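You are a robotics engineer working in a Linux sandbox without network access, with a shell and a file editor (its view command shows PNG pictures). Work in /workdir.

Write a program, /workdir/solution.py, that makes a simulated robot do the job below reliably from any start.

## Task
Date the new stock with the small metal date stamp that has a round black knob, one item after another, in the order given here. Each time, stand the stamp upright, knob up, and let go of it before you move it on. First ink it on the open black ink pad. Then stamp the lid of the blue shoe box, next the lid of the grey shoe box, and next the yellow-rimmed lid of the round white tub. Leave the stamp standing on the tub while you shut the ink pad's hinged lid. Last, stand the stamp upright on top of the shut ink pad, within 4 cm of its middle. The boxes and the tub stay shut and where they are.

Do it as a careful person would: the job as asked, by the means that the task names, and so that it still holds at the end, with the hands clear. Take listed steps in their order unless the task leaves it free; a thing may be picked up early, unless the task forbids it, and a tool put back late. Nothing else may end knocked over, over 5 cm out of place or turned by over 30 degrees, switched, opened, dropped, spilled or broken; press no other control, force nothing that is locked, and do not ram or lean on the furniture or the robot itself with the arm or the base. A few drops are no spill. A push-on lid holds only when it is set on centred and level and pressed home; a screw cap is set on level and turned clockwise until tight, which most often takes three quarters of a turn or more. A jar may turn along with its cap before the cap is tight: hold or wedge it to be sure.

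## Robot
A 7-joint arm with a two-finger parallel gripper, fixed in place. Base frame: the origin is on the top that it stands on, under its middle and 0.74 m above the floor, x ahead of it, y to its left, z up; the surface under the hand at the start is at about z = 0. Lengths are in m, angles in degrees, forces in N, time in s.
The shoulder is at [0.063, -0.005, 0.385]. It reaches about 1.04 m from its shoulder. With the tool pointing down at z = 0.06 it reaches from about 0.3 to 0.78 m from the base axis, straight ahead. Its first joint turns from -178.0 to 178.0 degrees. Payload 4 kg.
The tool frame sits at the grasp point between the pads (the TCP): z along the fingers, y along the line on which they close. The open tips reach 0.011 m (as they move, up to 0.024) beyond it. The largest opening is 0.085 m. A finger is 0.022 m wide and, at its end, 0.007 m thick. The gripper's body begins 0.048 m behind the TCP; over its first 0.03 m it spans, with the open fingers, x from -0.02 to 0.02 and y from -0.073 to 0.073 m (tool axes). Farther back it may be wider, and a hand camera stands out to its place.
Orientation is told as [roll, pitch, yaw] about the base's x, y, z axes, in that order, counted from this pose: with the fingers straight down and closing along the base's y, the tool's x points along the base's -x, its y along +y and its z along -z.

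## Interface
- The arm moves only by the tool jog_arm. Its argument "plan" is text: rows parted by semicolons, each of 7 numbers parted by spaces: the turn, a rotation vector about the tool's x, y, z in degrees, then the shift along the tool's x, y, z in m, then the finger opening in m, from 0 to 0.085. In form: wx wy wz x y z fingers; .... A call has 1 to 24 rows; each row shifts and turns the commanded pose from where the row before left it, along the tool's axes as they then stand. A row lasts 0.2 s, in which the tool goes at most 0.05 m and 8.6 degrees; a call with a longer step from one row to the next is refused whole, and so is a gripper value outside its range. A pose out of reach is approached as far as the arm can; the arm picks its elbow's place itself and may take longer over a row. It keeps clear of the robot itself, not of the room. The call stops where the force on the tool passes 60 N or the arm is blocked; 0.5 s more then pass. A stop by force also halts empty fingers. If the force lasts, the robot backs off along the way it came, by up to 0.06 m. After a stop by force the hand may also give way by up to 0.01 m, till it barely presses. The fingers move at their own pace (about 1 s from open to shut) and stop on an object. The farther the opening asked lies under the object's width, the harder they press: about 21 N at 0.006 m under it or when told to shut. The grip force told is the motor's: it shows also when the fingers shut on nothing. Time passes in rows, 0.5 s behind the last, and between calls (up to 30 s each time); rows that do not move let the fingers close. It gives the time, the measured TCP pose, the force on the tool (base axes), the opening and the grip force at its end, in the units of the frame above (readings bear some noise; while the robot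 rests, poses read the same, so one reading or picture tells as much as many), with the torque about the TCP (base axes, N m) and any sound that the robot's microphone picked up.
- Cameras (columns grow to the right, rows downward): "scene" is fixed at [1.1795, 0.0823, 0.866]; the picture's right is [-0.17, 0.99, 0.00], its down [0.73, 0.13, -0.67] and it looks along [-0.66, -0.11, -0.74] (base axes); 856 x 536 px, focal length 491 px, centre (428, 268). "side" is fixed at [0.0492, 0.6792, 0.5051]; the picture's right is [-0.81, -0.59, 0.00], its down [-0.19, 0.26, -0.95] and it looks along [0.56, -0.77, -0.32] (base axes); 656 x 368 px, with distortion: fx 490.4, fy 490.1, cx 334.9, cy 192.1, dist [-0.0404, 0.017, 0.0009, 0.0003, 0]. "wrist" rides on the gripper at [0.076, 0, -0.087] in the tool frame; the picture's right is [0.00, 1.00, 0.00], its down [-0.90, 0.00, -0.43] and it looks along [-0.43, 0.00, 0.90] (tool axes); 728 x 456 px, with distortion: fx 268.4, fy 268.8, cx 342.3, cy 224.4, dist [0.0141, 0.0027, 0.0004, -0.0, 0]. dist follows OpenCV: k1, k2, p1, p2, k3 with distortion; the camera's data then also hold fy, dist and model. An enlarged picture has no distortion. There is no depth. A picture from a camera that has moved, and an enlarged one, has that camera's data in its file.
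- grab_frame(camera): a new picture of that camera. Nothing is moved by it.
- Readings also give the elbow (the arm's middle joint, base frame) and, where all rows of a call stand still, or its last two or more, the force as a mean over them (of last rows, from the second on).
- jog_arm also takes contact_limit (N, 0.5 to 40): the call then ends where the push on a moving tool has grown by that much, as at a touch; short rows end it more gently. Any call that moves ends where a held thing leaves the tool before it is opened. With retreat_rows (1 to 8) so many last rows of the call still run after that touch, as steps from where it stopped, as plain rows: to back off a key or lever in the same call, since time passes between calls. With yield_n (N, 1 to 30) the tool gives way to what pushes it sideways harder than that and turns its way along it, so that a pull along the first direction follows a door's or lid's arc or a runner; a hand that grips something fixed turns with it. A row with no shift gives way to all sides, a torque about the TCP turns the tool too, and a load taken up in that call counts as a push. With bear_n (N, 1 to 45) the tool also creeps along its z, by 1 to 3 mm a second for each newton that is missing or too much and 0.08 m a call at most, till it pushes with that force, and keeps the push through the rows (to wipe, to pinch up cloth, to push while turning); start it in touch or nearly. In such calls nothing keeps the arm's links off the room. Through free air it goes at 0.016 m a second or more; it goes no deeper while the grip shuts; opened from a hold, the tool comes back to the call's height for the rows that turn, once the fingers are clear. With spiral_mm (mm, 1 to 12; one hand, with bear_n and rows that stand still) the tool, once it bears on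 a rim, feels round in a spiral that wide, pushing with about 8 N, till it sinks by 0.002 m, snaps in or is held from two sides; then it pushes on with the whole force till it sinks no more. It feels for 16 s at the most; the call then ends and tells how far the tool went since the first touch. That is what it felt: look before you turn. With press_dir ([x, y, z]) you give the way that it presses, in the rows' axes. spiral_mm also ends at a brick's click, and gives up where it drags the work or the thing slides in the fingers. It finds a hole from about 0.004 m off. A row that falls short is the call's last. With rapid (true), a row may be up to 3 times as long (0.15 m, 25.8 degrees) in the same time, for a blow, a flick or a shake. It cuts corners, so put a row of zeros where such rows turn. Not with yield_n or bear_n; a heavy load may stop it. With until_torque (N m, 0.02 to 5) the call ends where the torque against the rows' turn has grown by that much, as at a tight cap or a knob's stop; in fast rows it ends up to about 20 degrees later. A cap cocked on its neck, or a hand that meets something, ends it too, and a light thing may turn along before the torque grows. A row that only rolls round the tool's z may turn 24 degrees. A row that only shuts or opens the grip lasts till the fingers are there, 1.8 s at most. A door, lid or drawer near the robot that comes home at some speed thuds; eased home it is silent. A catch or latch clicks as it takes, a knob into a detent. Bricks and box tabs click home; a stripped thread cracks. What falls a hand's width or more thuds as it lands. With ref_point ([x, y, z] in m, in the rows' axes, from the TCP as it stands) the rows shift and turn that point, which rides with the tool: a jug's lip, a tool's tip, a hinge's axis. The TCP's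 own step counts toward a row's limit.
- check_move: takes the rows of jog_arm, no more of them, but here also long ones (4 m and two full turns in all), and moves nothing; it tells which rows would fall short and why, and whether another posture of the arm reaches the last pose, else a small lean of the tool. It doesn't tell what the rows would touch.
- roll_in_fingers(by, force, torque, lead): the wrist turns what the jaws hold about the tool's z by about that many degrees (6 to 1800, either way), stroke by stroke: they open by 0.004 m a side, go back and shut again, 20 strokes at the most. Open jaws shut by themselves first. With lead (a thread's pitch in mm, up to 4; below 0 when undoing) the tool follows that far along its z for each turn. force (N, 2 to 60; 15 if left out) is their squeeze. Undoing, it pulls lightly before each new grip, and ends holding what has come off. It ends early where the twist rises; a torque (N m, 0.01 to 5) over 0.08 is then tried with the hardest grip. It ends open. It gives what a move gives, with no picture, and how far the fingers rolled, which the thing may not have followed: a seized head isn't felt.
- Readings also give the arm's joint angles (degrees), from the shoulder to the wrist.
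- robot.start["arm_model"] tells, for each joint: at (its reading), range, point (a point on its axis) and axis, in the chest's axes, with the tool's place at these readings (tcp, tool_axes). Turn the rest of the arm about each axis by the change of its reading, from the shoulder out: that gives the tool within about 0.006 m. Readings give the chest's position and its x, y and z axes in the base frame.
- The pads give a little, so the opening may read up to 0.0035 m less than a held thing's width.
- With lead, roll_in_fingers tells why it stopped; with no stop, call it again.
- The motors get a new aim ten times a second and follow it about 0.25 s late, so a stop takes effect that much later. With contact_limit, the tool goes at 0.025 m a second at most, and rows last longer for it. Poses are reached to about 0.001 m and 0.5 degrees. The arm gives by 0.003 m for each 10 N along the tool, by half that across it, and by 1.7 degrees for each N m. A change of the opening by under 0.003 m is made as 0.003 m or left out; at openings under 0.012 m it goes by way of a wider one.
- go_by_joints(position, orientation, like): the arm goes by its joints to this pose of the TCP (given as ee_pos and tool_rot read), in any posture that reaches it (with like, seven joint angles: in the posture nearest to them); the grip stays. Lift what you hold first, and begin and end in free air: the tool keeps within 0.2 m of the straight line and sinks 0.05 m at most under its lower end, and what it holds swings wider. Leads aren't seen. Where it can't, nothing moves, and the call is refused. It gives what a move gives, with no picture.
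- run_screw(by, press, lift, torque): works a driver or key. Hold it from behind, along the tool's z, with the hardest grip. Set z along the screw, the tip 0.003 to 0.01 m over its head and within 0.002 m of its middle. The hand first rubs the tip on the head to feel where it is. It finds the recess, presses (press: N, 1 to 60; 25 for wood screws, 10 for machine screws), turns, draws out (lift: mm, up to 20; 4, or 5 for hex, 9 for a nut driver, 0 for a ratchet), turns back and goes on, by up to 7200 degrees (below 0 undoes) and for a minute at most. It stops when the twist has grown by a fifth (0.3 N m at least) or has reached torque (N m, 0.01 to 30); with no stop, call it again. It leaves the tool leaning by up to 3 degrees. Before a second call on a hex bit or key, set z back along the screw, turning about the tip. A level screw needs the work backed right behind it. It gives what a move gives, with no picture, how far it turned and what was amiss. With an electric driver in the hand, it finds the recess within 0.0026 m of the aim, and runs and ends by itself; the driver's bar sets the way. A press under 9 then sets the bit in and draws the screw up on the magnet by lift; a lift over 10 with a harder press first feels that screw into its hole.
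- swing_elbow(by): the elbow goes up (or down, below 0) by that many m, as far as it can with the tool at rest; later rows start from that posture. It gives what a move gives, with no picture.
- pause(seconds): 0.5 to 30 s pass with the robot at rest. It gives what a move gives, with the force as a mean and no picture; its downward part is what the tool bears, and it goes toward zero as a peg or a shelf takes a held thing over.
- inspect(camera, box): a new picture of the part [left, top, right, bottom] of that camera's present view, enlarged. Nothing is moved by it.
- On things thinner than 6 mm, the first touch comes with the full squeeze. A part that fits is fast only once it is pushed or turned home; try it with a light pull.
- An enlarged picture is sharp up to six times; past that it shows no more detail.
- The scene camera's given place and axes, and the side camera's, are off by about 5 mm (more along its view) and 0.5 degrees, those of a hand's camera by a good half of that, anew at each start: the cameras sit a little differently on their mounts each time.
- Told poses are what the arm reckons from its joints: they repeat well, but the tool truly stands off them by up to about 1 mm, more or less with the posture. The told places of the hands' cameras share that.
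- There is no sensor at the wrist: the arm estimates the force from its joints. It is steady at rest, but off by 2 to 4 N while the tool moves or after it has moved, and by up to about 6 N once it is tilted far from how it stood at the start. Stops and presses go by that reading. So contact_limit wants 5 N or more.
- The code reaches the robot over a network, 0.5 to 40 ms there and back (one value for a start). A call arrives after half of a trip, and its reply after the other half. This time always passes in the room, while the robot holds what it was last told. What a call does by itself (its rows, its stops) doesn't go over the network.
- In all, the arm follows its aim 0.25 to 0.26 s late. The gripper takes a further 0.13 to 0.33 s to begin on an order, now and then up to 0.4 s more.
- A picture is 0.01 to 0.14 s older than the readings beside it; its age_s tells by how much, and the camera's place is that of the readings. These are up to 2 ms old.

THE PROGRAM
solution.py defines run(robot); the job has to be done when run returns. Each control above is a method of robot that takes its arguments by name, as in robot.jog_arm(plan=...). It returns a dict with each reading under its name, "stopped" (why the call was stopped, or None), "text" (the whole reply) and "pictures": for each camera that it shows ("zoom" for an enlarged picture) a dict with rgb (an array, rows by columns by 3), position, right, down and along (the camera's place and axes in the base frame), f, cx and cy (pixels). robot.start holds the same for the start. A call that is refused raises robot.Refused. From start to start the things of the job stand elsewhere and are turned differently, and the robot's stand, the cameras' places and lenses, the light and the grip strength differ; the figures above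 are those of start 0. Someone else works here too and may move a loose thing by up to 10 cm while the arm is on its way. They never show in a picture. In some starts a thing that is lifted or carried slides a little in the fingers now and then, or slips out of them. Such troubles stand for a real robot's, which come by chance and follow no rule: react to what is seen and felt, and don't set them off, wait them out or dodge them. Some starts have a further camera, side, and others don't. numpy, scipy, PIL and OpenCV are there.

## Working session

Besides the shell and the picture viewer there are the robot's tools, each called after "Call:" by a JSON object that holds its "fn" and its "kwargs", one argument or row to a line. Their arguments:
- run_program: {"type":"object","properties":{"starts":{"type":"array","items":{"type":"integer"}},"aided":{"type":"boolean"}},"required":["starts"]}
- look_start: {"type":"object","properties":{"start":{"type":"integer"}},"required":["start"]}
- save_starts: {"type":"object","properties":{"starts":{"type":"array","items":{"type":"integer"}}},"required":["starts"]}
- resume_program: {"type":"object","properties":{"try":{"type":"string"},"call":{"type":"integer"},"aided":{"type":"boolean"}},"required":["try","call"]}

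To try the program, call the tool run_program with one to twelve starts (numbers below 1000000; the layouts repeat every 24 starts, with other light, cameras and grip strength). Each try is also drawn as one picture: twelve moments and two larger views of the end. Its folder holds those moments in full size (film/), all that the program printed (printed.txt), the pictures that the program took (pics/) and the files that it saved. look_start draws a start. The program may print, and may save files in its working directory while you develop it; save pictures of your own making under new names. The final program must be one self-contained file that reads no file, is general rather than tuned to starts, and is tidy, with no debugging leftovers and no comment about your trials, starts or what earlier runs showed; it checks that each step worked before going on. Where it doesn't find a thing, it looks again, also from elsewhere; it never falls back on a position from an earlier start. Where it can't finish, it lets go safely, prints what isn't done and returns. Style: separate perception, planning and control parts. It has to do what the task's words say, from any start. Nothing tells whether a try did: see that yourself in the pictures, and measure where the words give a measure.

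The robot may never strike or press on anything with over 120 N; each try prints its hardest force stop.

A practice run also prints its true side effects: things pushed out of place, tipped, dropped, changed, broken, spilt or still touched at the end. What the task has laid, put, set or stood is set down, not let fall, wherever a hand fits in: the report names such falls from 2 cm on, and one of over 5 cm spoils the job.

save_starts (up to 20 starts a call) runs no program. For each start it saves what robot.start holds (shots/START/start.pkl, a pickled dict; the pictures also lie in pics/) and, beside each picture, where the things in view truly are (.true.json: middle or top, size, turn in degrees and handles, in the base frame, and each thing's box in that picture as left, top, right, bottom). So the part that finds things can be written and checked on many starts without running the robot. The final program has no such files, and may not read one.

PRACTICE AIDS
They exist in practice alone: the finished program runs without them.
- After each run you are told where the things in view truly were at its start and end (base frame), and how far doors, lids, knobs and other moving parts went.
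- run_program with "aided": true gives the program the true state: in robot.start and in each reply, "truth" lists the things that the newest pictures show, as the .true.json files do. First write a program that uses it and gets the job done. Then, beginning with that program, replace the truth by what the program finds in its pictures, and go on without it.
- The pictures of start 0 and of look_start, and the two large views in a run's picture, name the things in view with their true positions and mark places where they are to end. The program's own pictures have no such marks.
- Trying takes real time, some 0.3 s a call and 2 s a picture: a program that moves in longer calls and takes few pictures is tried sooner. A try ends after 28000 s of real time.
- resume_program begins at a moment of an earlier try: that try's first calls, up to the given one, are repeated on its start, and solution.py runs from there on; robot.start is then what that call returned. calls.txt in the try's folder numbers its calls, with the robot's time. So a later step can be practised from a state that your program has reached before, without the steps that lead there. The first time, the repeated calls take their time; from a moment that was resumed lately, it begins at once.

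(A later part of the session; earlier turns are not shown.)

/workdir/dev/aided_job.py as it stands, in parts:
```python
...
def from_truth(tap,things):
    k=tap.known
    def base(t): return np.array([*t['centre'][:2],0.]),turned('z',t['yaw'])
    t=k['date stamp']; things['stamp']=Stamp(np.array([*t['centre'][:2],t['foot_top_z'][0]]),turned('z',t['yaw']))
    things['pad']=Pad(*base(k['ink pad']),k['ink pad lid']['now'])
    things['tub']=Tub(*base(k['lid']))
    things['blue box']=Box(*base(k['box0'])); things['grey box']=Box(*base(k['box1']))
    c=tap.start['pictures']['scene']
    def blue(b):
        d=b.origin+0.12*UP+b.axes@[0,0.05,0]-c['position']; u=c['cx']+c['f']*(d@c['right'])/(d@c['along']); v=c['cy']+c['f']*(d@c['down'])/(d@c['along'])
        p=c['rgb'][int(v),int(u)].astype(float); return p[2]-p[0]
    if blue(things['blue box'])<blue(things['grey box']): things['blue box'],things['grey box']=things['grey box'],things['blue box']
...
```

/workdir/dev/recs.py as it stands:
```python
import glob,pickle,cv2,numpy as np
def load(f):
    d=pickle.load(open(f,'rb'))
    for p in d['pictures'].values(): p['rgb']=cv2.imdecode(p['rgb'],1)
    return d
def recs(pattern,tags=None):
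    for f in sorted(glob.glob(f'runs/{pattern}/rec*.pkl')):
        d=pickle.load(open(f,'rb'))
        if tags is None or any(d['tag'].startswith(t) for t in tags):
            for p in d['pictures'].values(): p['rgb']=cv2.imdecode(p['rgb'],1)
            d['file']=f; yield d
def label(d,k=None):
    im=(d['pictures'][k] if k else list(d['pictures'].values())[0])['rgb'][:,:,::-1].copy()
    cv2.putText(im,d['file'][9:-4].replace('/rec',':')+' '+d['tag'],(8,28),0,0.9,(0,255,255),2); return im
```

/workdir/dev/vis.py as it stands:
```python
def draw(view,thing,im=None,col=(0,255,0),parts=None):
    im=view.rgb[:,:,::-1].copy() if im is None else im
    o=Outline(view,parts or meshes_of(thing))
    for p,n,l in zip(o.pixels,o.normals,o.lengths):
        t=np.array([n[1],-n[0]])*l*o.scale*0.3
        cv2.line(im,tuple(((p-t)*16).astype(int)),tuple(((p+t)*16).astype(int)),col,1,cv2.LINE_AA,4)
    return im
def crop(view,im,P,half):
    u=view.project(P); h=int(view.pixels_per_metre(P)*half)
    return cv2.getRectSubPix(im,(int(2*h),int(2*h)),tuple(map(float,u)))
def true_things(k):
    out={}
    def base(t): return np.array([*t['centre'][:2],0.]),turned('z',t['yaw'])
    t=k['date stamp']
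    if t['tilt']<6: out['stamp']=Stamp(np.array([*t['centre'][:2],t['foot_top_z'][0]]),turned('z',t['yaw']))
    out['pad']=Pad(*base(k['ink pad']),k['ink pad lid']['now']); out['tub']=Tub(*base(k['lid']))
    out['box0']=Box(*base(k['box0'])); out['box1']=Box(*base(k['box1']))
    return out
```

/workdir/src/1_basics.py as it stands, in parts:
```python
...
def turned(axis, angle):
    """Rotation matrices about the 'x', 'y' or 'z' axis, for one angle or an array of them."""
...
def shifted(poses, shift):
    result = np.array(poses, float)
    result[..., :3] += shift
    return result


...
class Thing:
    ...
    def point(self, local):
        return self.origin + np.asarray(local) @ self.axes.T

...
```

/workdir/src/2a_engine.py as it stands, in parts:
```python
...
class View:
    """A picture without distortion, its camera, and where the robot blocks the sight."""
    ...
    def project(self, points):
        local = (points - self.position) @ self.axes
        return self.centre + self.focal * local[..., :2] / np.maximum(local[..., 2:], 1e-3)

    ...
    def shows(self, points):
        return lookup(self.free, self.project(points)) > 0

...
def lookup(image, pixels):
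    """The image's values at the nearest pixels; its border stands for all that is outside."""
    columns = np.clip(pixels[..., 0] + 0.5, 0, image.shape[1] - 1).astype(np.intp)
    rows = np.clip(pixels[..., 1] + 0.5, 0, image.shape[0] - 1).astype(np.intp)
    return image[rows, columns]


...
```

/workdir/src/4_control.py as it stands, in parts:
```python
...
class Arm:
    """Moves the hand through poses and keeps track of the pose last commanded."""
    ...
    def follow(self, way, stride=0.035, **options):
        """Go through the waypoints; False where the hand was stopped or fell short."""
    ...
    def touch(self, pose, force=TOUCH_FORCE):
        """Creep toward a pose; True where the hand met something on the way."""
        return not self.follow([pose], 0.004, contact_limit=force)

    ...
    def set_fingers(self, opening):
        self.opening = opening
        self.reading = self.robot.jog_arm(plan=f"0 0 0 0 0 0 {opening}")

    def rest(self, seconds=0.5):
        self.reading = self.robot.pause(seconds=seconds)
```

View /workdir/dev/s.png

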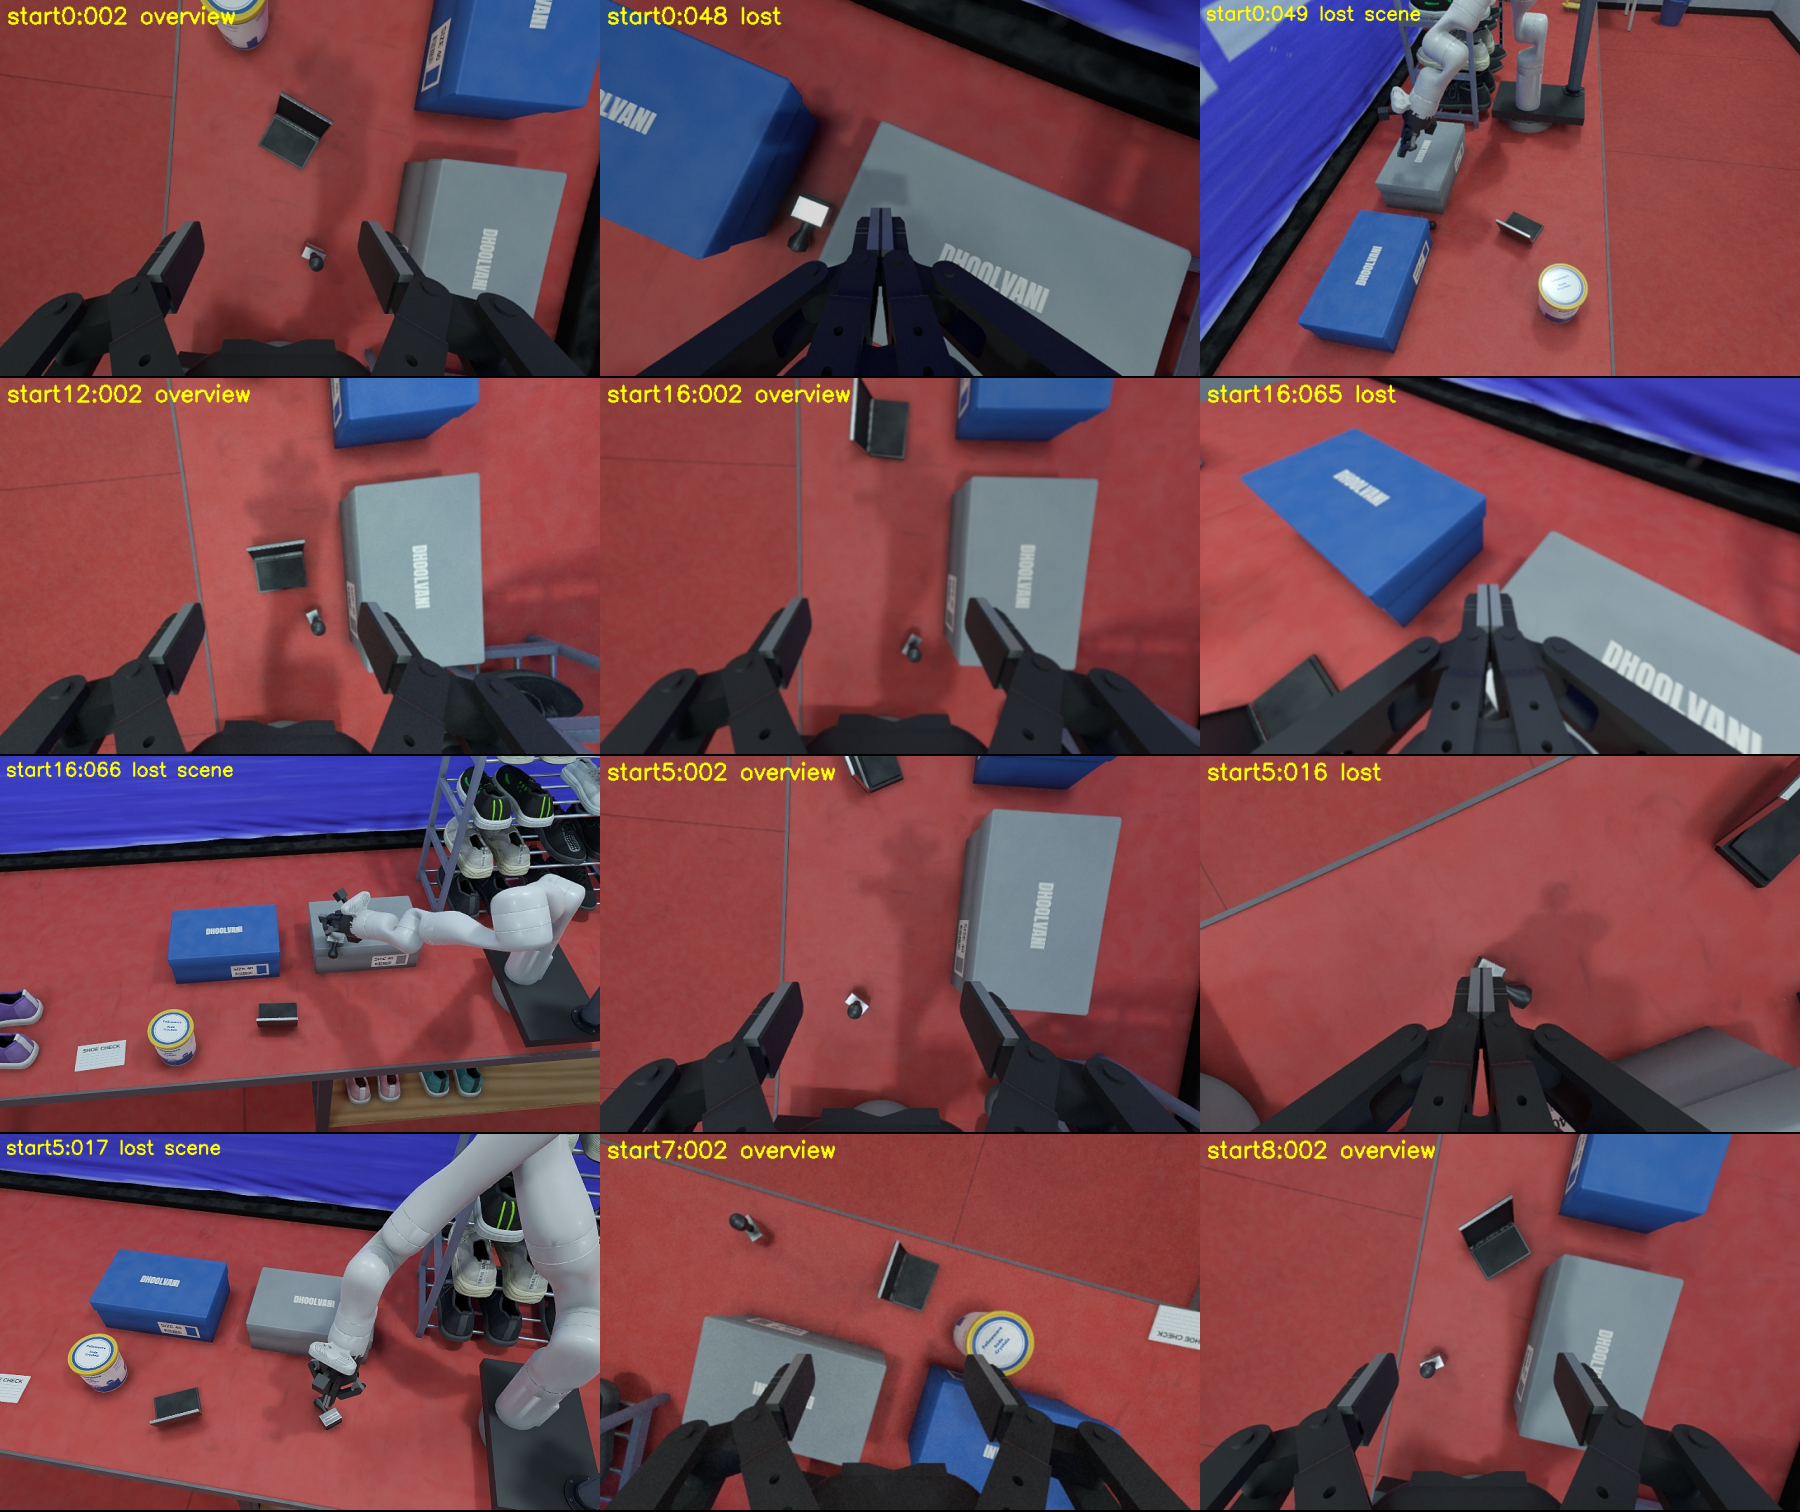

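```bash
cd /workdir; sed -n 44,52p runs/004_start0/calls.txt | cut -c1-150; sed -n 1,60p runs/004_start12/printed.txt | cut -c1-135 | grep jog | sed -n 14,40p
cat > dev/test_drag.py <<'E'
import pickle
def run(robot):
    arm=Arm(robot,None); arm.opening=0.0
    def say(tag,pic=False):
        r=arm.reading; s=''
        if pic:
            g=robot.grab_frame(camera='wrist'); t=[t for t in g['truth'] if t['name']=='date stamp']
            if t: s=str((t[0]['centre'],t[0]['yaw'],t[0]['tilt'],t[0]['foot_top_z']))
        print(tag,r['ee_pos'],r['opening'],r['contact_force'],np.round(r['joint angles']).astype(int).tolist(),r['stopped'],s)
    P=lambda *a:np.array(a,float)
    arm.follow([P(.61,-.36,.25,0,0)]); say('over')
    arm.reading=robot.swing_elbow(by=0.2); say('swing'); print(arm.reading['text'][-300:])
    arm.follow([P(.61,-.36,.075,0,0)],.02); arm.touch(P(.61,-.36,.015,0,0)); say('gap floor',1); print(arm.reading['text'][-200:])
    arm.follow([P(.61,-.36,.075,0,0),P(.612,-.272,.075,0,0)],.02); arm.touch(P(.612,-.272,.04,0,0)); say('on stamp',1)
    for i in range(2):
        arm.follow([shifted(arm.pose,[0,.07,0])],.01,bear_n=10); say('drag',1)
    arm.follow([shifted(arm.pose,[0,0,.1])]); arm.set_fingers(.06); say('up',1)
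E
cat src/1_basics.py src/3_planning.py src/4_control.py dev/test_drag.py > solution.py
```

```text
44 56.6 s jog_arm
45 56.6 s grab_frame
46 56.6 s inspect
47 58.2 s pause
48 58.2 s grab_frame
49 58.2 s grab_frame
   28 jog 39.5 [0.8599, -0.2713, 0.2251] [-0.2, 30.4, 161.2] 0.0295 [-13, 65, 20, 38, -24, 48, 10]  ['the upper arm leant on something,
   30 jog 41.2 [0.8599, -0.2715, 0.2111] [-0.2, 30.1, 161.2] 0.0295 [-13, 66, 20, 38, -24, 47, 10]  ['hardest press of base, trunk or a
   32 jog 43.6 [0.8624, -0.2711, 0.1895] [0.0, 30.6, 161.3] 0.0295 [-13, 68, 19, 40, -24, 44, 10] stopped in row 9: the force on the to
   33 jog 45.7 [0.8621, -0.2715, 0.188] [-0.1, 30.6, 161.3] 0.06 [-13, 68, 19, 40, -24, 44, 10]  ['hardest press of base, trunk or arm 
   34 jog 47.4 [0.8132, -0.2553, 0.2742] [-0.1, 30.6, 161.3] 0.06 [-11, 54, 19, 55, -22, 44, 12]  ['hardest press of base, trunk or arm
   37 jog 51.8 [0.818, -0.235, 0.2696] [-0.1, 35.1, 141.1] 0.06 [3, 56, 35, 58, -20, 39, -17]  ['hardest press of base, trunk or arm so
   39 jog 53.0 [0.8419, -0.2554, 0.2235] [0.0, 35.0, 141.2] 0.06 [-1, 63, 34, 52, -21, 39, -17]  ['hardest press of base, trunk or arm 
   41 jog 54.6 [0.8619, -0.271, 0.1877] [0.0, 35.0, 141.2] 0.06 [-3, 69, 33, 44, -21, 40, -18]  ['hardest press of base, trunk or arm s
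   42 jog 56.1 [0.8622, -0.2708, 0.1879] [0.0, 35.1, 141.2] 0.0295 [-3, 69, 33, 44, -21, 40, -18]  ['hardest press of base, trunk or ar
   44 jog 59.6 [0.4461, -0.2712, 0.2241] [0.0, 34.8, 125.1] 0.0295 [0, 28, 32, 131, -20, -6, -10]  ['hardest press of base, trunk or ar
   46 jog 60.6 [0.4461, -0.2714, 0.2092] [0.0, 34.8, 125.1] 0.0295 [-3, 30, 29, 132, -19, -9, -11]  ['hardest press of base, trunk or a
   48 jog 62.8 [0.4466, -0.2715, 0.1873] [-0.2, 35.1, 125.0] 0.0295 [-6, 33, 24, 132, -18, -15, -13] stopped in row 8: the force on the
   49 jog 64.1 [0.4466, -0.2715, 0.1872] [-0.2, 35.1, 125.0] 0.06 [-6, 33, 24, 132, -18, -15, -13]  ['hardest press of base, trunk or a
   50 jog 66.0 [0.4134, -0.224, 0.2697] [-0.2, 35.1, 124.9] 0.06 [30, 21, 60, 137, -25, 2, -6]  ['hardest press of base, trunk or arm s
```

Call:
{"fn": "resume_program", "kwargs": {
  "try": "004_start0",
  "call": 47,
  "aided": true
}}

```text
start 0: the program ran to its end; ended at 80 s after 15 calls; force stops 0; side effects: dater tipped; picture: runs/005_start0/film.png
truly, at the start (base frame, m): date stamp middle [0.336, -0.033, 0.041], turned 72.0 degrees; ink pad middle [0.565, 0.048, 0.007], turned -113.0 degrees; box lid middle [0.82, -0.303, 0.102], turned 180.0 degrees; box lid middle [0.4, -0.303, 0.102], turned 180.0 degrees; lid middle [0.792, 0.167, 0.106], turned 119.0 degrees; ink pad lid middle [0.615, 0.027, 0.04], turned to 110.1 degrees (shut 0.0, open 180.0)
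truly, at the end (base frame, m): date stamp middle [0.614, -0.146, 0.014], turned -174.0 degrees; ink pad middle [0.565, 0.048, 0.007], turned -113.0 degrees; box lid middle [0.82, -0.303, 0.102], turned 180.0 degrees; box lid middle [0.4, -0.303, 0.102], turned 180.0 degrees; lid middle [0.792, 0.167, 0.106], turned 119.0 degrees; ink pad lid middle [0.615, 0.027, 0.04], turned to 110.1 degrees (shut 0.0, open 180.0); shoe box middle [0.82, -0.303, 0.058], turned 180.0 degrees; shoe box middle [0.4, -0.303, 0.058], turned 180.0 degrees; soda crystals tub middle [0.792, 0.167, 0.054], turned 119.0 degrees
truly, parts that move: ink pad lid turns from 0 (shut) to 180 (open) degrees: 110.1 at the start, 110.1 to 110.1 on the way, 110.1 at the end
over [0.6101, -0.3603, 0.2496] 0.0 [1.5, 1.1, 0.7] [-38, 57, -16, 44, 14, 80, 27] None 
swing [0.6099, -0.3604, 0.25] 0.0 [1.7, 0.8, 0.9] [-34, 56, -3, 45, 3, 79, 32] None 
0.08, 0.16, -0.04]
opening: 0.0
gripper_force: 16.0
joint angles: [-34.4, 56.3, -3.4, 44.7, 3.0, 79.2, 31.9]
elbow: [0.3449, -0.202, 0.6189]
out of reach, approached as far as the arm can: row 1
chest position: [0.0001, -0.0001, 0.3847]
chest axes: [[1.0, 0.0, 0.0], [0.0, 1.0, 0.0], [0.0, 0.0, 1.0]]
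gap floor [0.6105, -0.3603, 0.0361] 0.0 [0.1, -0.6, 1.4] [-34, 71, -3, 53, 3, 56, 32] stopped in row 13: the force on the tool changed by as much as was asked; the commanded pose now lies on the row's line, as far along as the tool got ([0.612, -0.253, 0.014], -178.0, 88, [-0.002, 0.031])
[1.0, 0.0, 0.0], [0.0, 1.0, 0.0], [0.0, 0.0, 1.0]]
stopped in row 13: the force on the tool changed by as much as was asked; the commanded pose now lies on the row's line, as far along as the tool got
on stamp [0.6107, -0.2721, 0.0501] 0.0 [-0.8, 0.6, 1.5] [-28, 64, -2, 67, 3, 48, 25] stopped in row 9: the force on the tool changed by as much as was asked; the commanded pose now lies on the row's line, as far along as the tool got ([0.612, -0.253, 0.014], -178.0, 88, [-0.002, 0.03])
drag [0.6139, -0.2009, 0.0469] 0.0 [1.7, 0.8, 7.4] [-21, 62, -2, 75, 2, 43, 19] None ([0.615, -0.21, 0.014], -175.0, 88, [-0.002, 0.03])
drag [0.613, -0.1343, 0.0484] 0.0 [1.2, -4.1, 9.7] [-14, 60, -1, 80, 2, 40, 13] None ([0.614, -0.146, 0.015], -173.0, 91, [-0.001, 0.032])
up [0.6105, -0.1309, 0.1421] 0.0595 [0.7, -0.6, 1.2] [-14, 50, -2, 79, 1, 50, 13] None ([0.614, -0.146, 0.014], -174.0, 88, [-0.002, 0.03])
```

```bash
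cd /workdir; cat > dev/test_drag.py <<'E'
import pickle
def run(robot):
    arm=Arm(robot,None); arm.opening=0.06; last={}
    def say(tag,pic=False,cam='wrist'):
        r=arm.reading; s=''
        if pic:
            g=robot.grab_frame(camera=cam); t=[t for t in g['truth'] if t['name']=='date stamp']
            if t: s=str((t[0]['centre'],t[0]['yaw'],t[0]['tilt'],t[0]['foot_top_z'])); last.update(t[0])
        print(tag,r['ee_pos'],r['opening'],r['contact_force'],(r['stopped'] or '')[:40],s)
    P=lambda *a:np.array(a,float)
    for name,height,z in(('knob',0.070,0.026),('body',0.02,0.028)):
        say('look',1,'scene'); h=last['yaw']+90; a=-turned('z',h)[:,0]; p=np.array(last['centre'])+(height-0.0405)*a
        arm.opening=.07; arm.follow([P(p[0],p[1],.14,h,0),P(p[0],p[1],z,h,0)],.02); arm.set_fingers(0.0); say(name,1)
        arm.follow([P(p[0],p[1],.1,h,0)],.02); say('lifted',1); arm.rest(2); say('rested',1)
        arm.follow([P(p[0],p[1],.24,h,0),P(p[0],p[1],.24,h,-60)],.02); say('turned',1); arm.follow([P(p[0],p[1],.24,h,0),P(p[0],p[1],.1,h,0)],.02); say('back',1)
        arm.follow([P(p[0],p[1],.06,h,0)]); arm.touch(P(p[0],p[1],z,h,0)); arm.set_fingers(.07); arm.follow([P(p[0],p[1],.14,h,0)]); say('left',1)
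E
cat src/1_basics.py src/3_planning.py src/4_control.py dev/test_drag.py > solution.py; tail -3 runs/005_start0/calls.txt
```

```text
60 78.4 s jog_arm
61 80.1 s jog_arm
62 80.1 s grab_frame
```

Call:
{"fn": "resume_program", "kwargs": {
  "try": "005_start0",
  "call": 62,
  "aided": true
}}

```text
start 0: the program ran to its end; ended at 126 s after 34 calls; force stops 0; side effects: dater tipped; picture: runs/006_start0/film.png
truly, at the start (base frame, m): date stamp middle [0.336, -0.033, 0.041], turned 72.0 degrees; ink pad middle [0.565, 0.048, 0.007], turned -113.0 degrees; box lid middle [0.82, -0.303, 0.102], turned 180.0 degrees; box lid middle [0.4, -0.303, 0.102], turned 180.0 degrees; lid middle [0.792, 0.167, 0.106], turned 119.0 degrees; ink pad lid middle [0.615, 0.027, 0.04], turned to 110.1 degrees (shut 0.0, open 180.0)
truly, at the end (base frame, m): date stamp middle [0.613, -0.147, 0.014], turned -175.0 degrees; ink pad middle [0.565, 0.048, 0.007], turned -113.0 degrees; box lid middle [0.82, -0.303, 0.102], turned 180.0 degrees; box lid middle [0.4, -0.303, 0.102], turned 180.0 degrees; lid middle [0.792, 0.167, 0.106], turned 119.0 degrees; ink pad lid middle [0.615, 0.027, 0.04], turned to 110.1 degrees (shut 0.0, open 180.0); shoe box middle [0.82, -0.303, 0.058], turned 180.0 degrees; shoe box middle [0.4, -0.303, 0.058], turned 180.0 degrees; soda crystals tub middle [0.792, 0.167, 0.054], turned 119.0 degrees
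truly, parts that move: ink pad lid turns from 0 (shut) to 180 (open) degrees: 110.1 at the start, 110.1 to 110.1 on the way, 110.1 at the end
look [0.6106, -0.1308, 0.1419] 0.0595 [0.9, -0.6, 1.1]  ([0.614, -0.146, 0.014], -174.0, 88, [-0.002, 0.03])
knob [0.611, -0.1168, 0.0268] 0.0294 [0.4, -0.2, 0.2]  ([0.614, -0.146, 0.014], -175.0, 88, [-0.002, 0.03])
lifted [0.6112, -0.117, 0.1014] 0.0294 [0.2, -1.2, -0.7]  ([0.614, -0.146, 0.089], -175.0, 88, [0.072, 0.105])
rested [0.6111, -0.117, 0.1012] 0.0294 [0.3, -1.1, -0.8]  ([0.614, -0.146, 0.088], -175.0, 88, [0.072, 0.105])
turned [0.6107, -0.1162, 0.2407] 0.0294 [-0.6, 1.9, -2.3]  ([0.611, -0.119, 0.209], -174.0, 28, [0.166, 0.252])
back [0.6107, -0.1164, 0.101] 0.0294 [2.4, -0.1, 1.2]  ([0.614, -0.146, 0.088], -174.0, 87, [0.071, 0.105])
left [0.6109, -0.1161, 0.1411] 0.0704 [1.5, 0.3, 0.5]  ([0.614, -0.146, 0.014], -175.0, 88, [-0.002, 0.03])
look [0.6109, -0.1161, 0.1411] 0.0704 [1.5, 0.3, 0.5]  ([0.614, -0.146, 0.014], -175.0, 88, [-0.002, 0.03])
body [0.6159, -0.1664, 0.0289] 0.048 [0.0, 0.5, 0.8]  ([0.614, -0.146, 0.014], -174.0, 88, [-0.002, 0.031])
lifted [0.6158, -0.1668, 0.1011] 0.048 [0.3, -0.4, 0.4]  ([0.614, -0.146, 0.086], -174.0, 88, [0.07, 0.103])
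rested [0.6158, -0.1667, 0.1008] 0.048 [0.3, -0.4, 0.3]  ([0.614, -0.146, 0.086], -174.0, 88, [0.07, 0.102])
turned [0.6156, -0.1665, 0.2405] 0.048 [-0.9, 1.7, -1.6]  ([0.613, -0.143, 0.252], -175.0, 28, [0.209, 0.295])
back [0.616, -0.1665, 0.1177] 0.0275 [2.0, 0.8, 1.4] stopped in row 16: the held thing left t ([0.613, -0.147, 0.014], -175.0, 88, [-0.002, 0.031])
left [0.6158, -0.1656, 0.1403] 0.0701 [1.7, -0.2, 0.3]  ([0.613, -0.147, 0.014], -175.0, 88, [-0.002, 0.03])
```

```bash
cd /workdir; cat > dev/common.py <<'E'
import sys,json,time,pickle,glob; sys.path.insert(0,'dev')
from recs import *; from sheet import sheet
def shot(n):
    s=pickle.load(open(f'shots/{n}/start.pkl','rb')); k={}
    for cam in s['pictures']:
        for t in json.load(open(f'shots/{n}/pics/000_{cam}.true.json'))['things']:
            key=t['name']
            if key=='box lid':
                old=[q for q in k if q.startswith('box') and np.linalg.norm(np.subtract(k[q]['centre'],t['centre']))<0.2]
                key=old[0] if old else 'box%d'%sum(q.startswith('box') for q in k)
            k[key]=t
    return s,k
def named(T):
    a,b=T.pop('box0'),T.pop('box1')
    if np.linalg.norm(a.origin-T['tub'].origin)>np.linalg.norm(b.origin-T['tub'].origin): a,b=b,a
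    T['blue box'],T['grey box']=a,b; return T
E
cat > dev/t2.py <<'E'
exec(open('dev/common.py').read())
for f in('src/1_basics.py','src/2a_engine.py','dev/vis.py'): exec(open(f).read())
rows={}
for n in range(20):
    s,k=shot(n); T=named(true_things(k))
    for cam,p in s['pictures'].items():
        v=View(p); im=cv2.GaussianBlur(v.rgb,(0,0),0.7).astype(float)
        r=im.reshape(-1,3); red=r[(r[:,0]>1.5*r[:,1])&(r[:,0]>1.5*r[:,2])&(r[:,0]>40)]; tab=np.median(red,axis=0); rows.setdefault('table '+cam,[]).append(tab)
        def samp(name,P):
            P=np.atleast_2d(P); ok=v.shows(P)
            if ok.all(): rows.setdefault(name+' '+cam,[]).append(np.median(lookup(im,v.project(P)),axis=0)/tab[0]*100)
        g=[[x,y,.12] for x in(-.1,0,.1) for y in(-.06,.06)]
        samp('blue',T['blue box'].point(g)); samp('grey',T['grey box'].point(g))
        if cam=='scene':
            c=v.project(T['tub'].point([0,0,.11])).astype(int); w=im[max(c[1]-45,0):c[1]+45,max(c[0]-45,0):c[0]+45].reshape(-1,3); y=np.minimum(w[:,0],w[:,1])-w[:,2]; rows.setdefault('yellow',[]).append(np.median(w[np.argsort(-y)[:150]],axis=0)/tab[0]*100)
        samp('knob',T['stamp'].point([[0,0,.07],[0.004,0,.07],[0,0.004,.07]])); samp('pad',T['pad'].point([[0,0,.013],[.02,0,.013],[-.02,0,.013]]))
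for k,r in sorted(rows.items()):
    r=np.array(r); q=lambda a:np.round(np.percentile(a,[0,10,50,90,100]),2).tolist()
    print(k,len(r),'max',q(r.max(1)),'G/R',q(r[:,1]/r[:,0]),'B/R',q(r[:,2]/r[:,0]))
print({k:(v.keys() if isinstance(v,dict) else type(v)) for k,v in s.items()})
E
python dev/t2.py
```

```text
blue scene 20 max [105.94, 107.67, 110.49, 115.76, 122.88] G/R [1.54, 1.61, 1.76, 1.91, 1.95] B/R [2.4, 2.58, 3.01, 3.38, 3.41]
blue side 20 max [94.12, 104.96, 112.14, 125.05, 134.96] G/R [1.62, 1.72, 1.83, 1.96, 1.99] B/R [2.56, 2.74, 3.19, 3.44, 3.53]
blue wrist 13 max [17.18, 32.34, 77.31, 111.62, 113.82] G/R [0.84, 1.2, 1.75, 1.88, 1.96] B/R [0.93, 1.49, 2.9, 3.45, 3.5]
grey scene 20 max [55.59, 86.04, 97.14, 101.96, 115.68] G/R [1.09, 1.14, 1.15, 1.19, 1.23] B/R [1.16, 1.18, 1.22, 1.27, 1.37]
grey side 20 max [76.47, 92.39, 96.91, 109.29, 128.46] G/R [1.04, 1.12, 1.17, 1.21, 1.24] B/R [1.07, 1.16, 1.27, 1.31, 1.34]
grey wrist 11 max [34.97, 87.25, 97.22, 102.98, 104.88] G/R [1.11, 1.12, 1.14, 1.19, 1.21] B/R [1.15, 1.15, 1.21, 1.26, 1.35]
knob scene 20 max [17.8, 22.88, 42.72, 55.8, 64.8] G/R [0.32, 0.56, 0.98, 1.16, 1.18] B/R [0.3, 0.62, 1.03, 1.24, 1.27]
knob side 20 max [20.53, 22.56, 42.29, 69.28, 74.42] G/R [0.49, 0.56, 1.03, 1.12, 1.16] B/R [0.49, 0.62, 1.11, 1.19, 1.25]
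knob wrist 17 max [0.0, 38.91, 55.17, 64.18, 67.38] G/R [nan, nan, nan, nan, nan] B/R [nan, nan, nan, nan, nan]
pad scene 20 max [27.34, 28.87, 37.07, 42.88, 102.94] G/R [1.05, 1.14, 1.16, 1.21, 1.26] B/R [1.07, 1.18, 1.25, 1.35, 1.43]
pad side 20 max [23.53, 28.56, 32.63, 40.69, 46.34] G/R [0.54, 0.98, 1.18, 1.23, 1.33] B/R [0.54, 1.03, 1.26, 1.39, 1.42]
pad wrist 20 max [28.57, 30.08, 37.88, 41.28, 43.15] G/R [1.09, 1.13, 1.19, 1.22, 1.3] B/R [1.15, 1.2, 1.26, 1.39, 1.47]
table scene 20 max [117.0, 127.0, 139.0, 158.3, 179.0] G/R [0.41, 0.42, 0.44, 0.46, 0.47] B/R [0.4, 0.41, 0.44, 0.46, 0.49]
table side 20 max [123.0, 125.9, 140.5, 158.3, 176.0] G/R [0.41, 0.41, 0.44, 0.46, 0.49] B/R [0.4, 0.41, 0.45, 0.47, 0.5]
table wrist 20 max [108.0, 122.3, 140.5, 151.3, 156.0] G/R [0.4, 0.43, 0.44, 0.46, 0.47] B/R [0.39, 0.42, 0.44, 0.48, 0.48]
yellow 20 max [119.85, 123.38, 130.33, 134.47, 137.5] G/R [0.89, 0.91, 0.94, 0.96, 0.99] B/R [0.3, 0.31, 0.37, 0.44, 0.54]
{'stopped': <class 'NoneType'>, 'text': <class 'str'>, 'clock': <class 'float'>, 'ee_pos': <class 'list'>, 'tool_rot': <class 'list'>, 'contact_force': <class 'list'>, 'ft_torque': <class 'list'>, 'opening': <class 'float'>, 'gripper_force': <class 'float'>, 'joint angles': <class 'list'>, 'elbow': <class 'list'>, 'chest position': <class 'list'>, 'chest axes': <class 'list'>, 'pictures': dict_keys(['scene', 'wrist', 'side']), 'arm_model': dict_keys(['at', 'range', 'point', 'axis', 'slides', 'tcp', 'tool_axes'])}/workdir/dev/t2.py:19: RuntimeWarning: invalid value encountered in divide
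  print(k,len(r),'max',q(r.max(1)),'G/R',q(r[:,1]/r[:,0]),'B/R',q(r[:,2]/r[:,0]))
```

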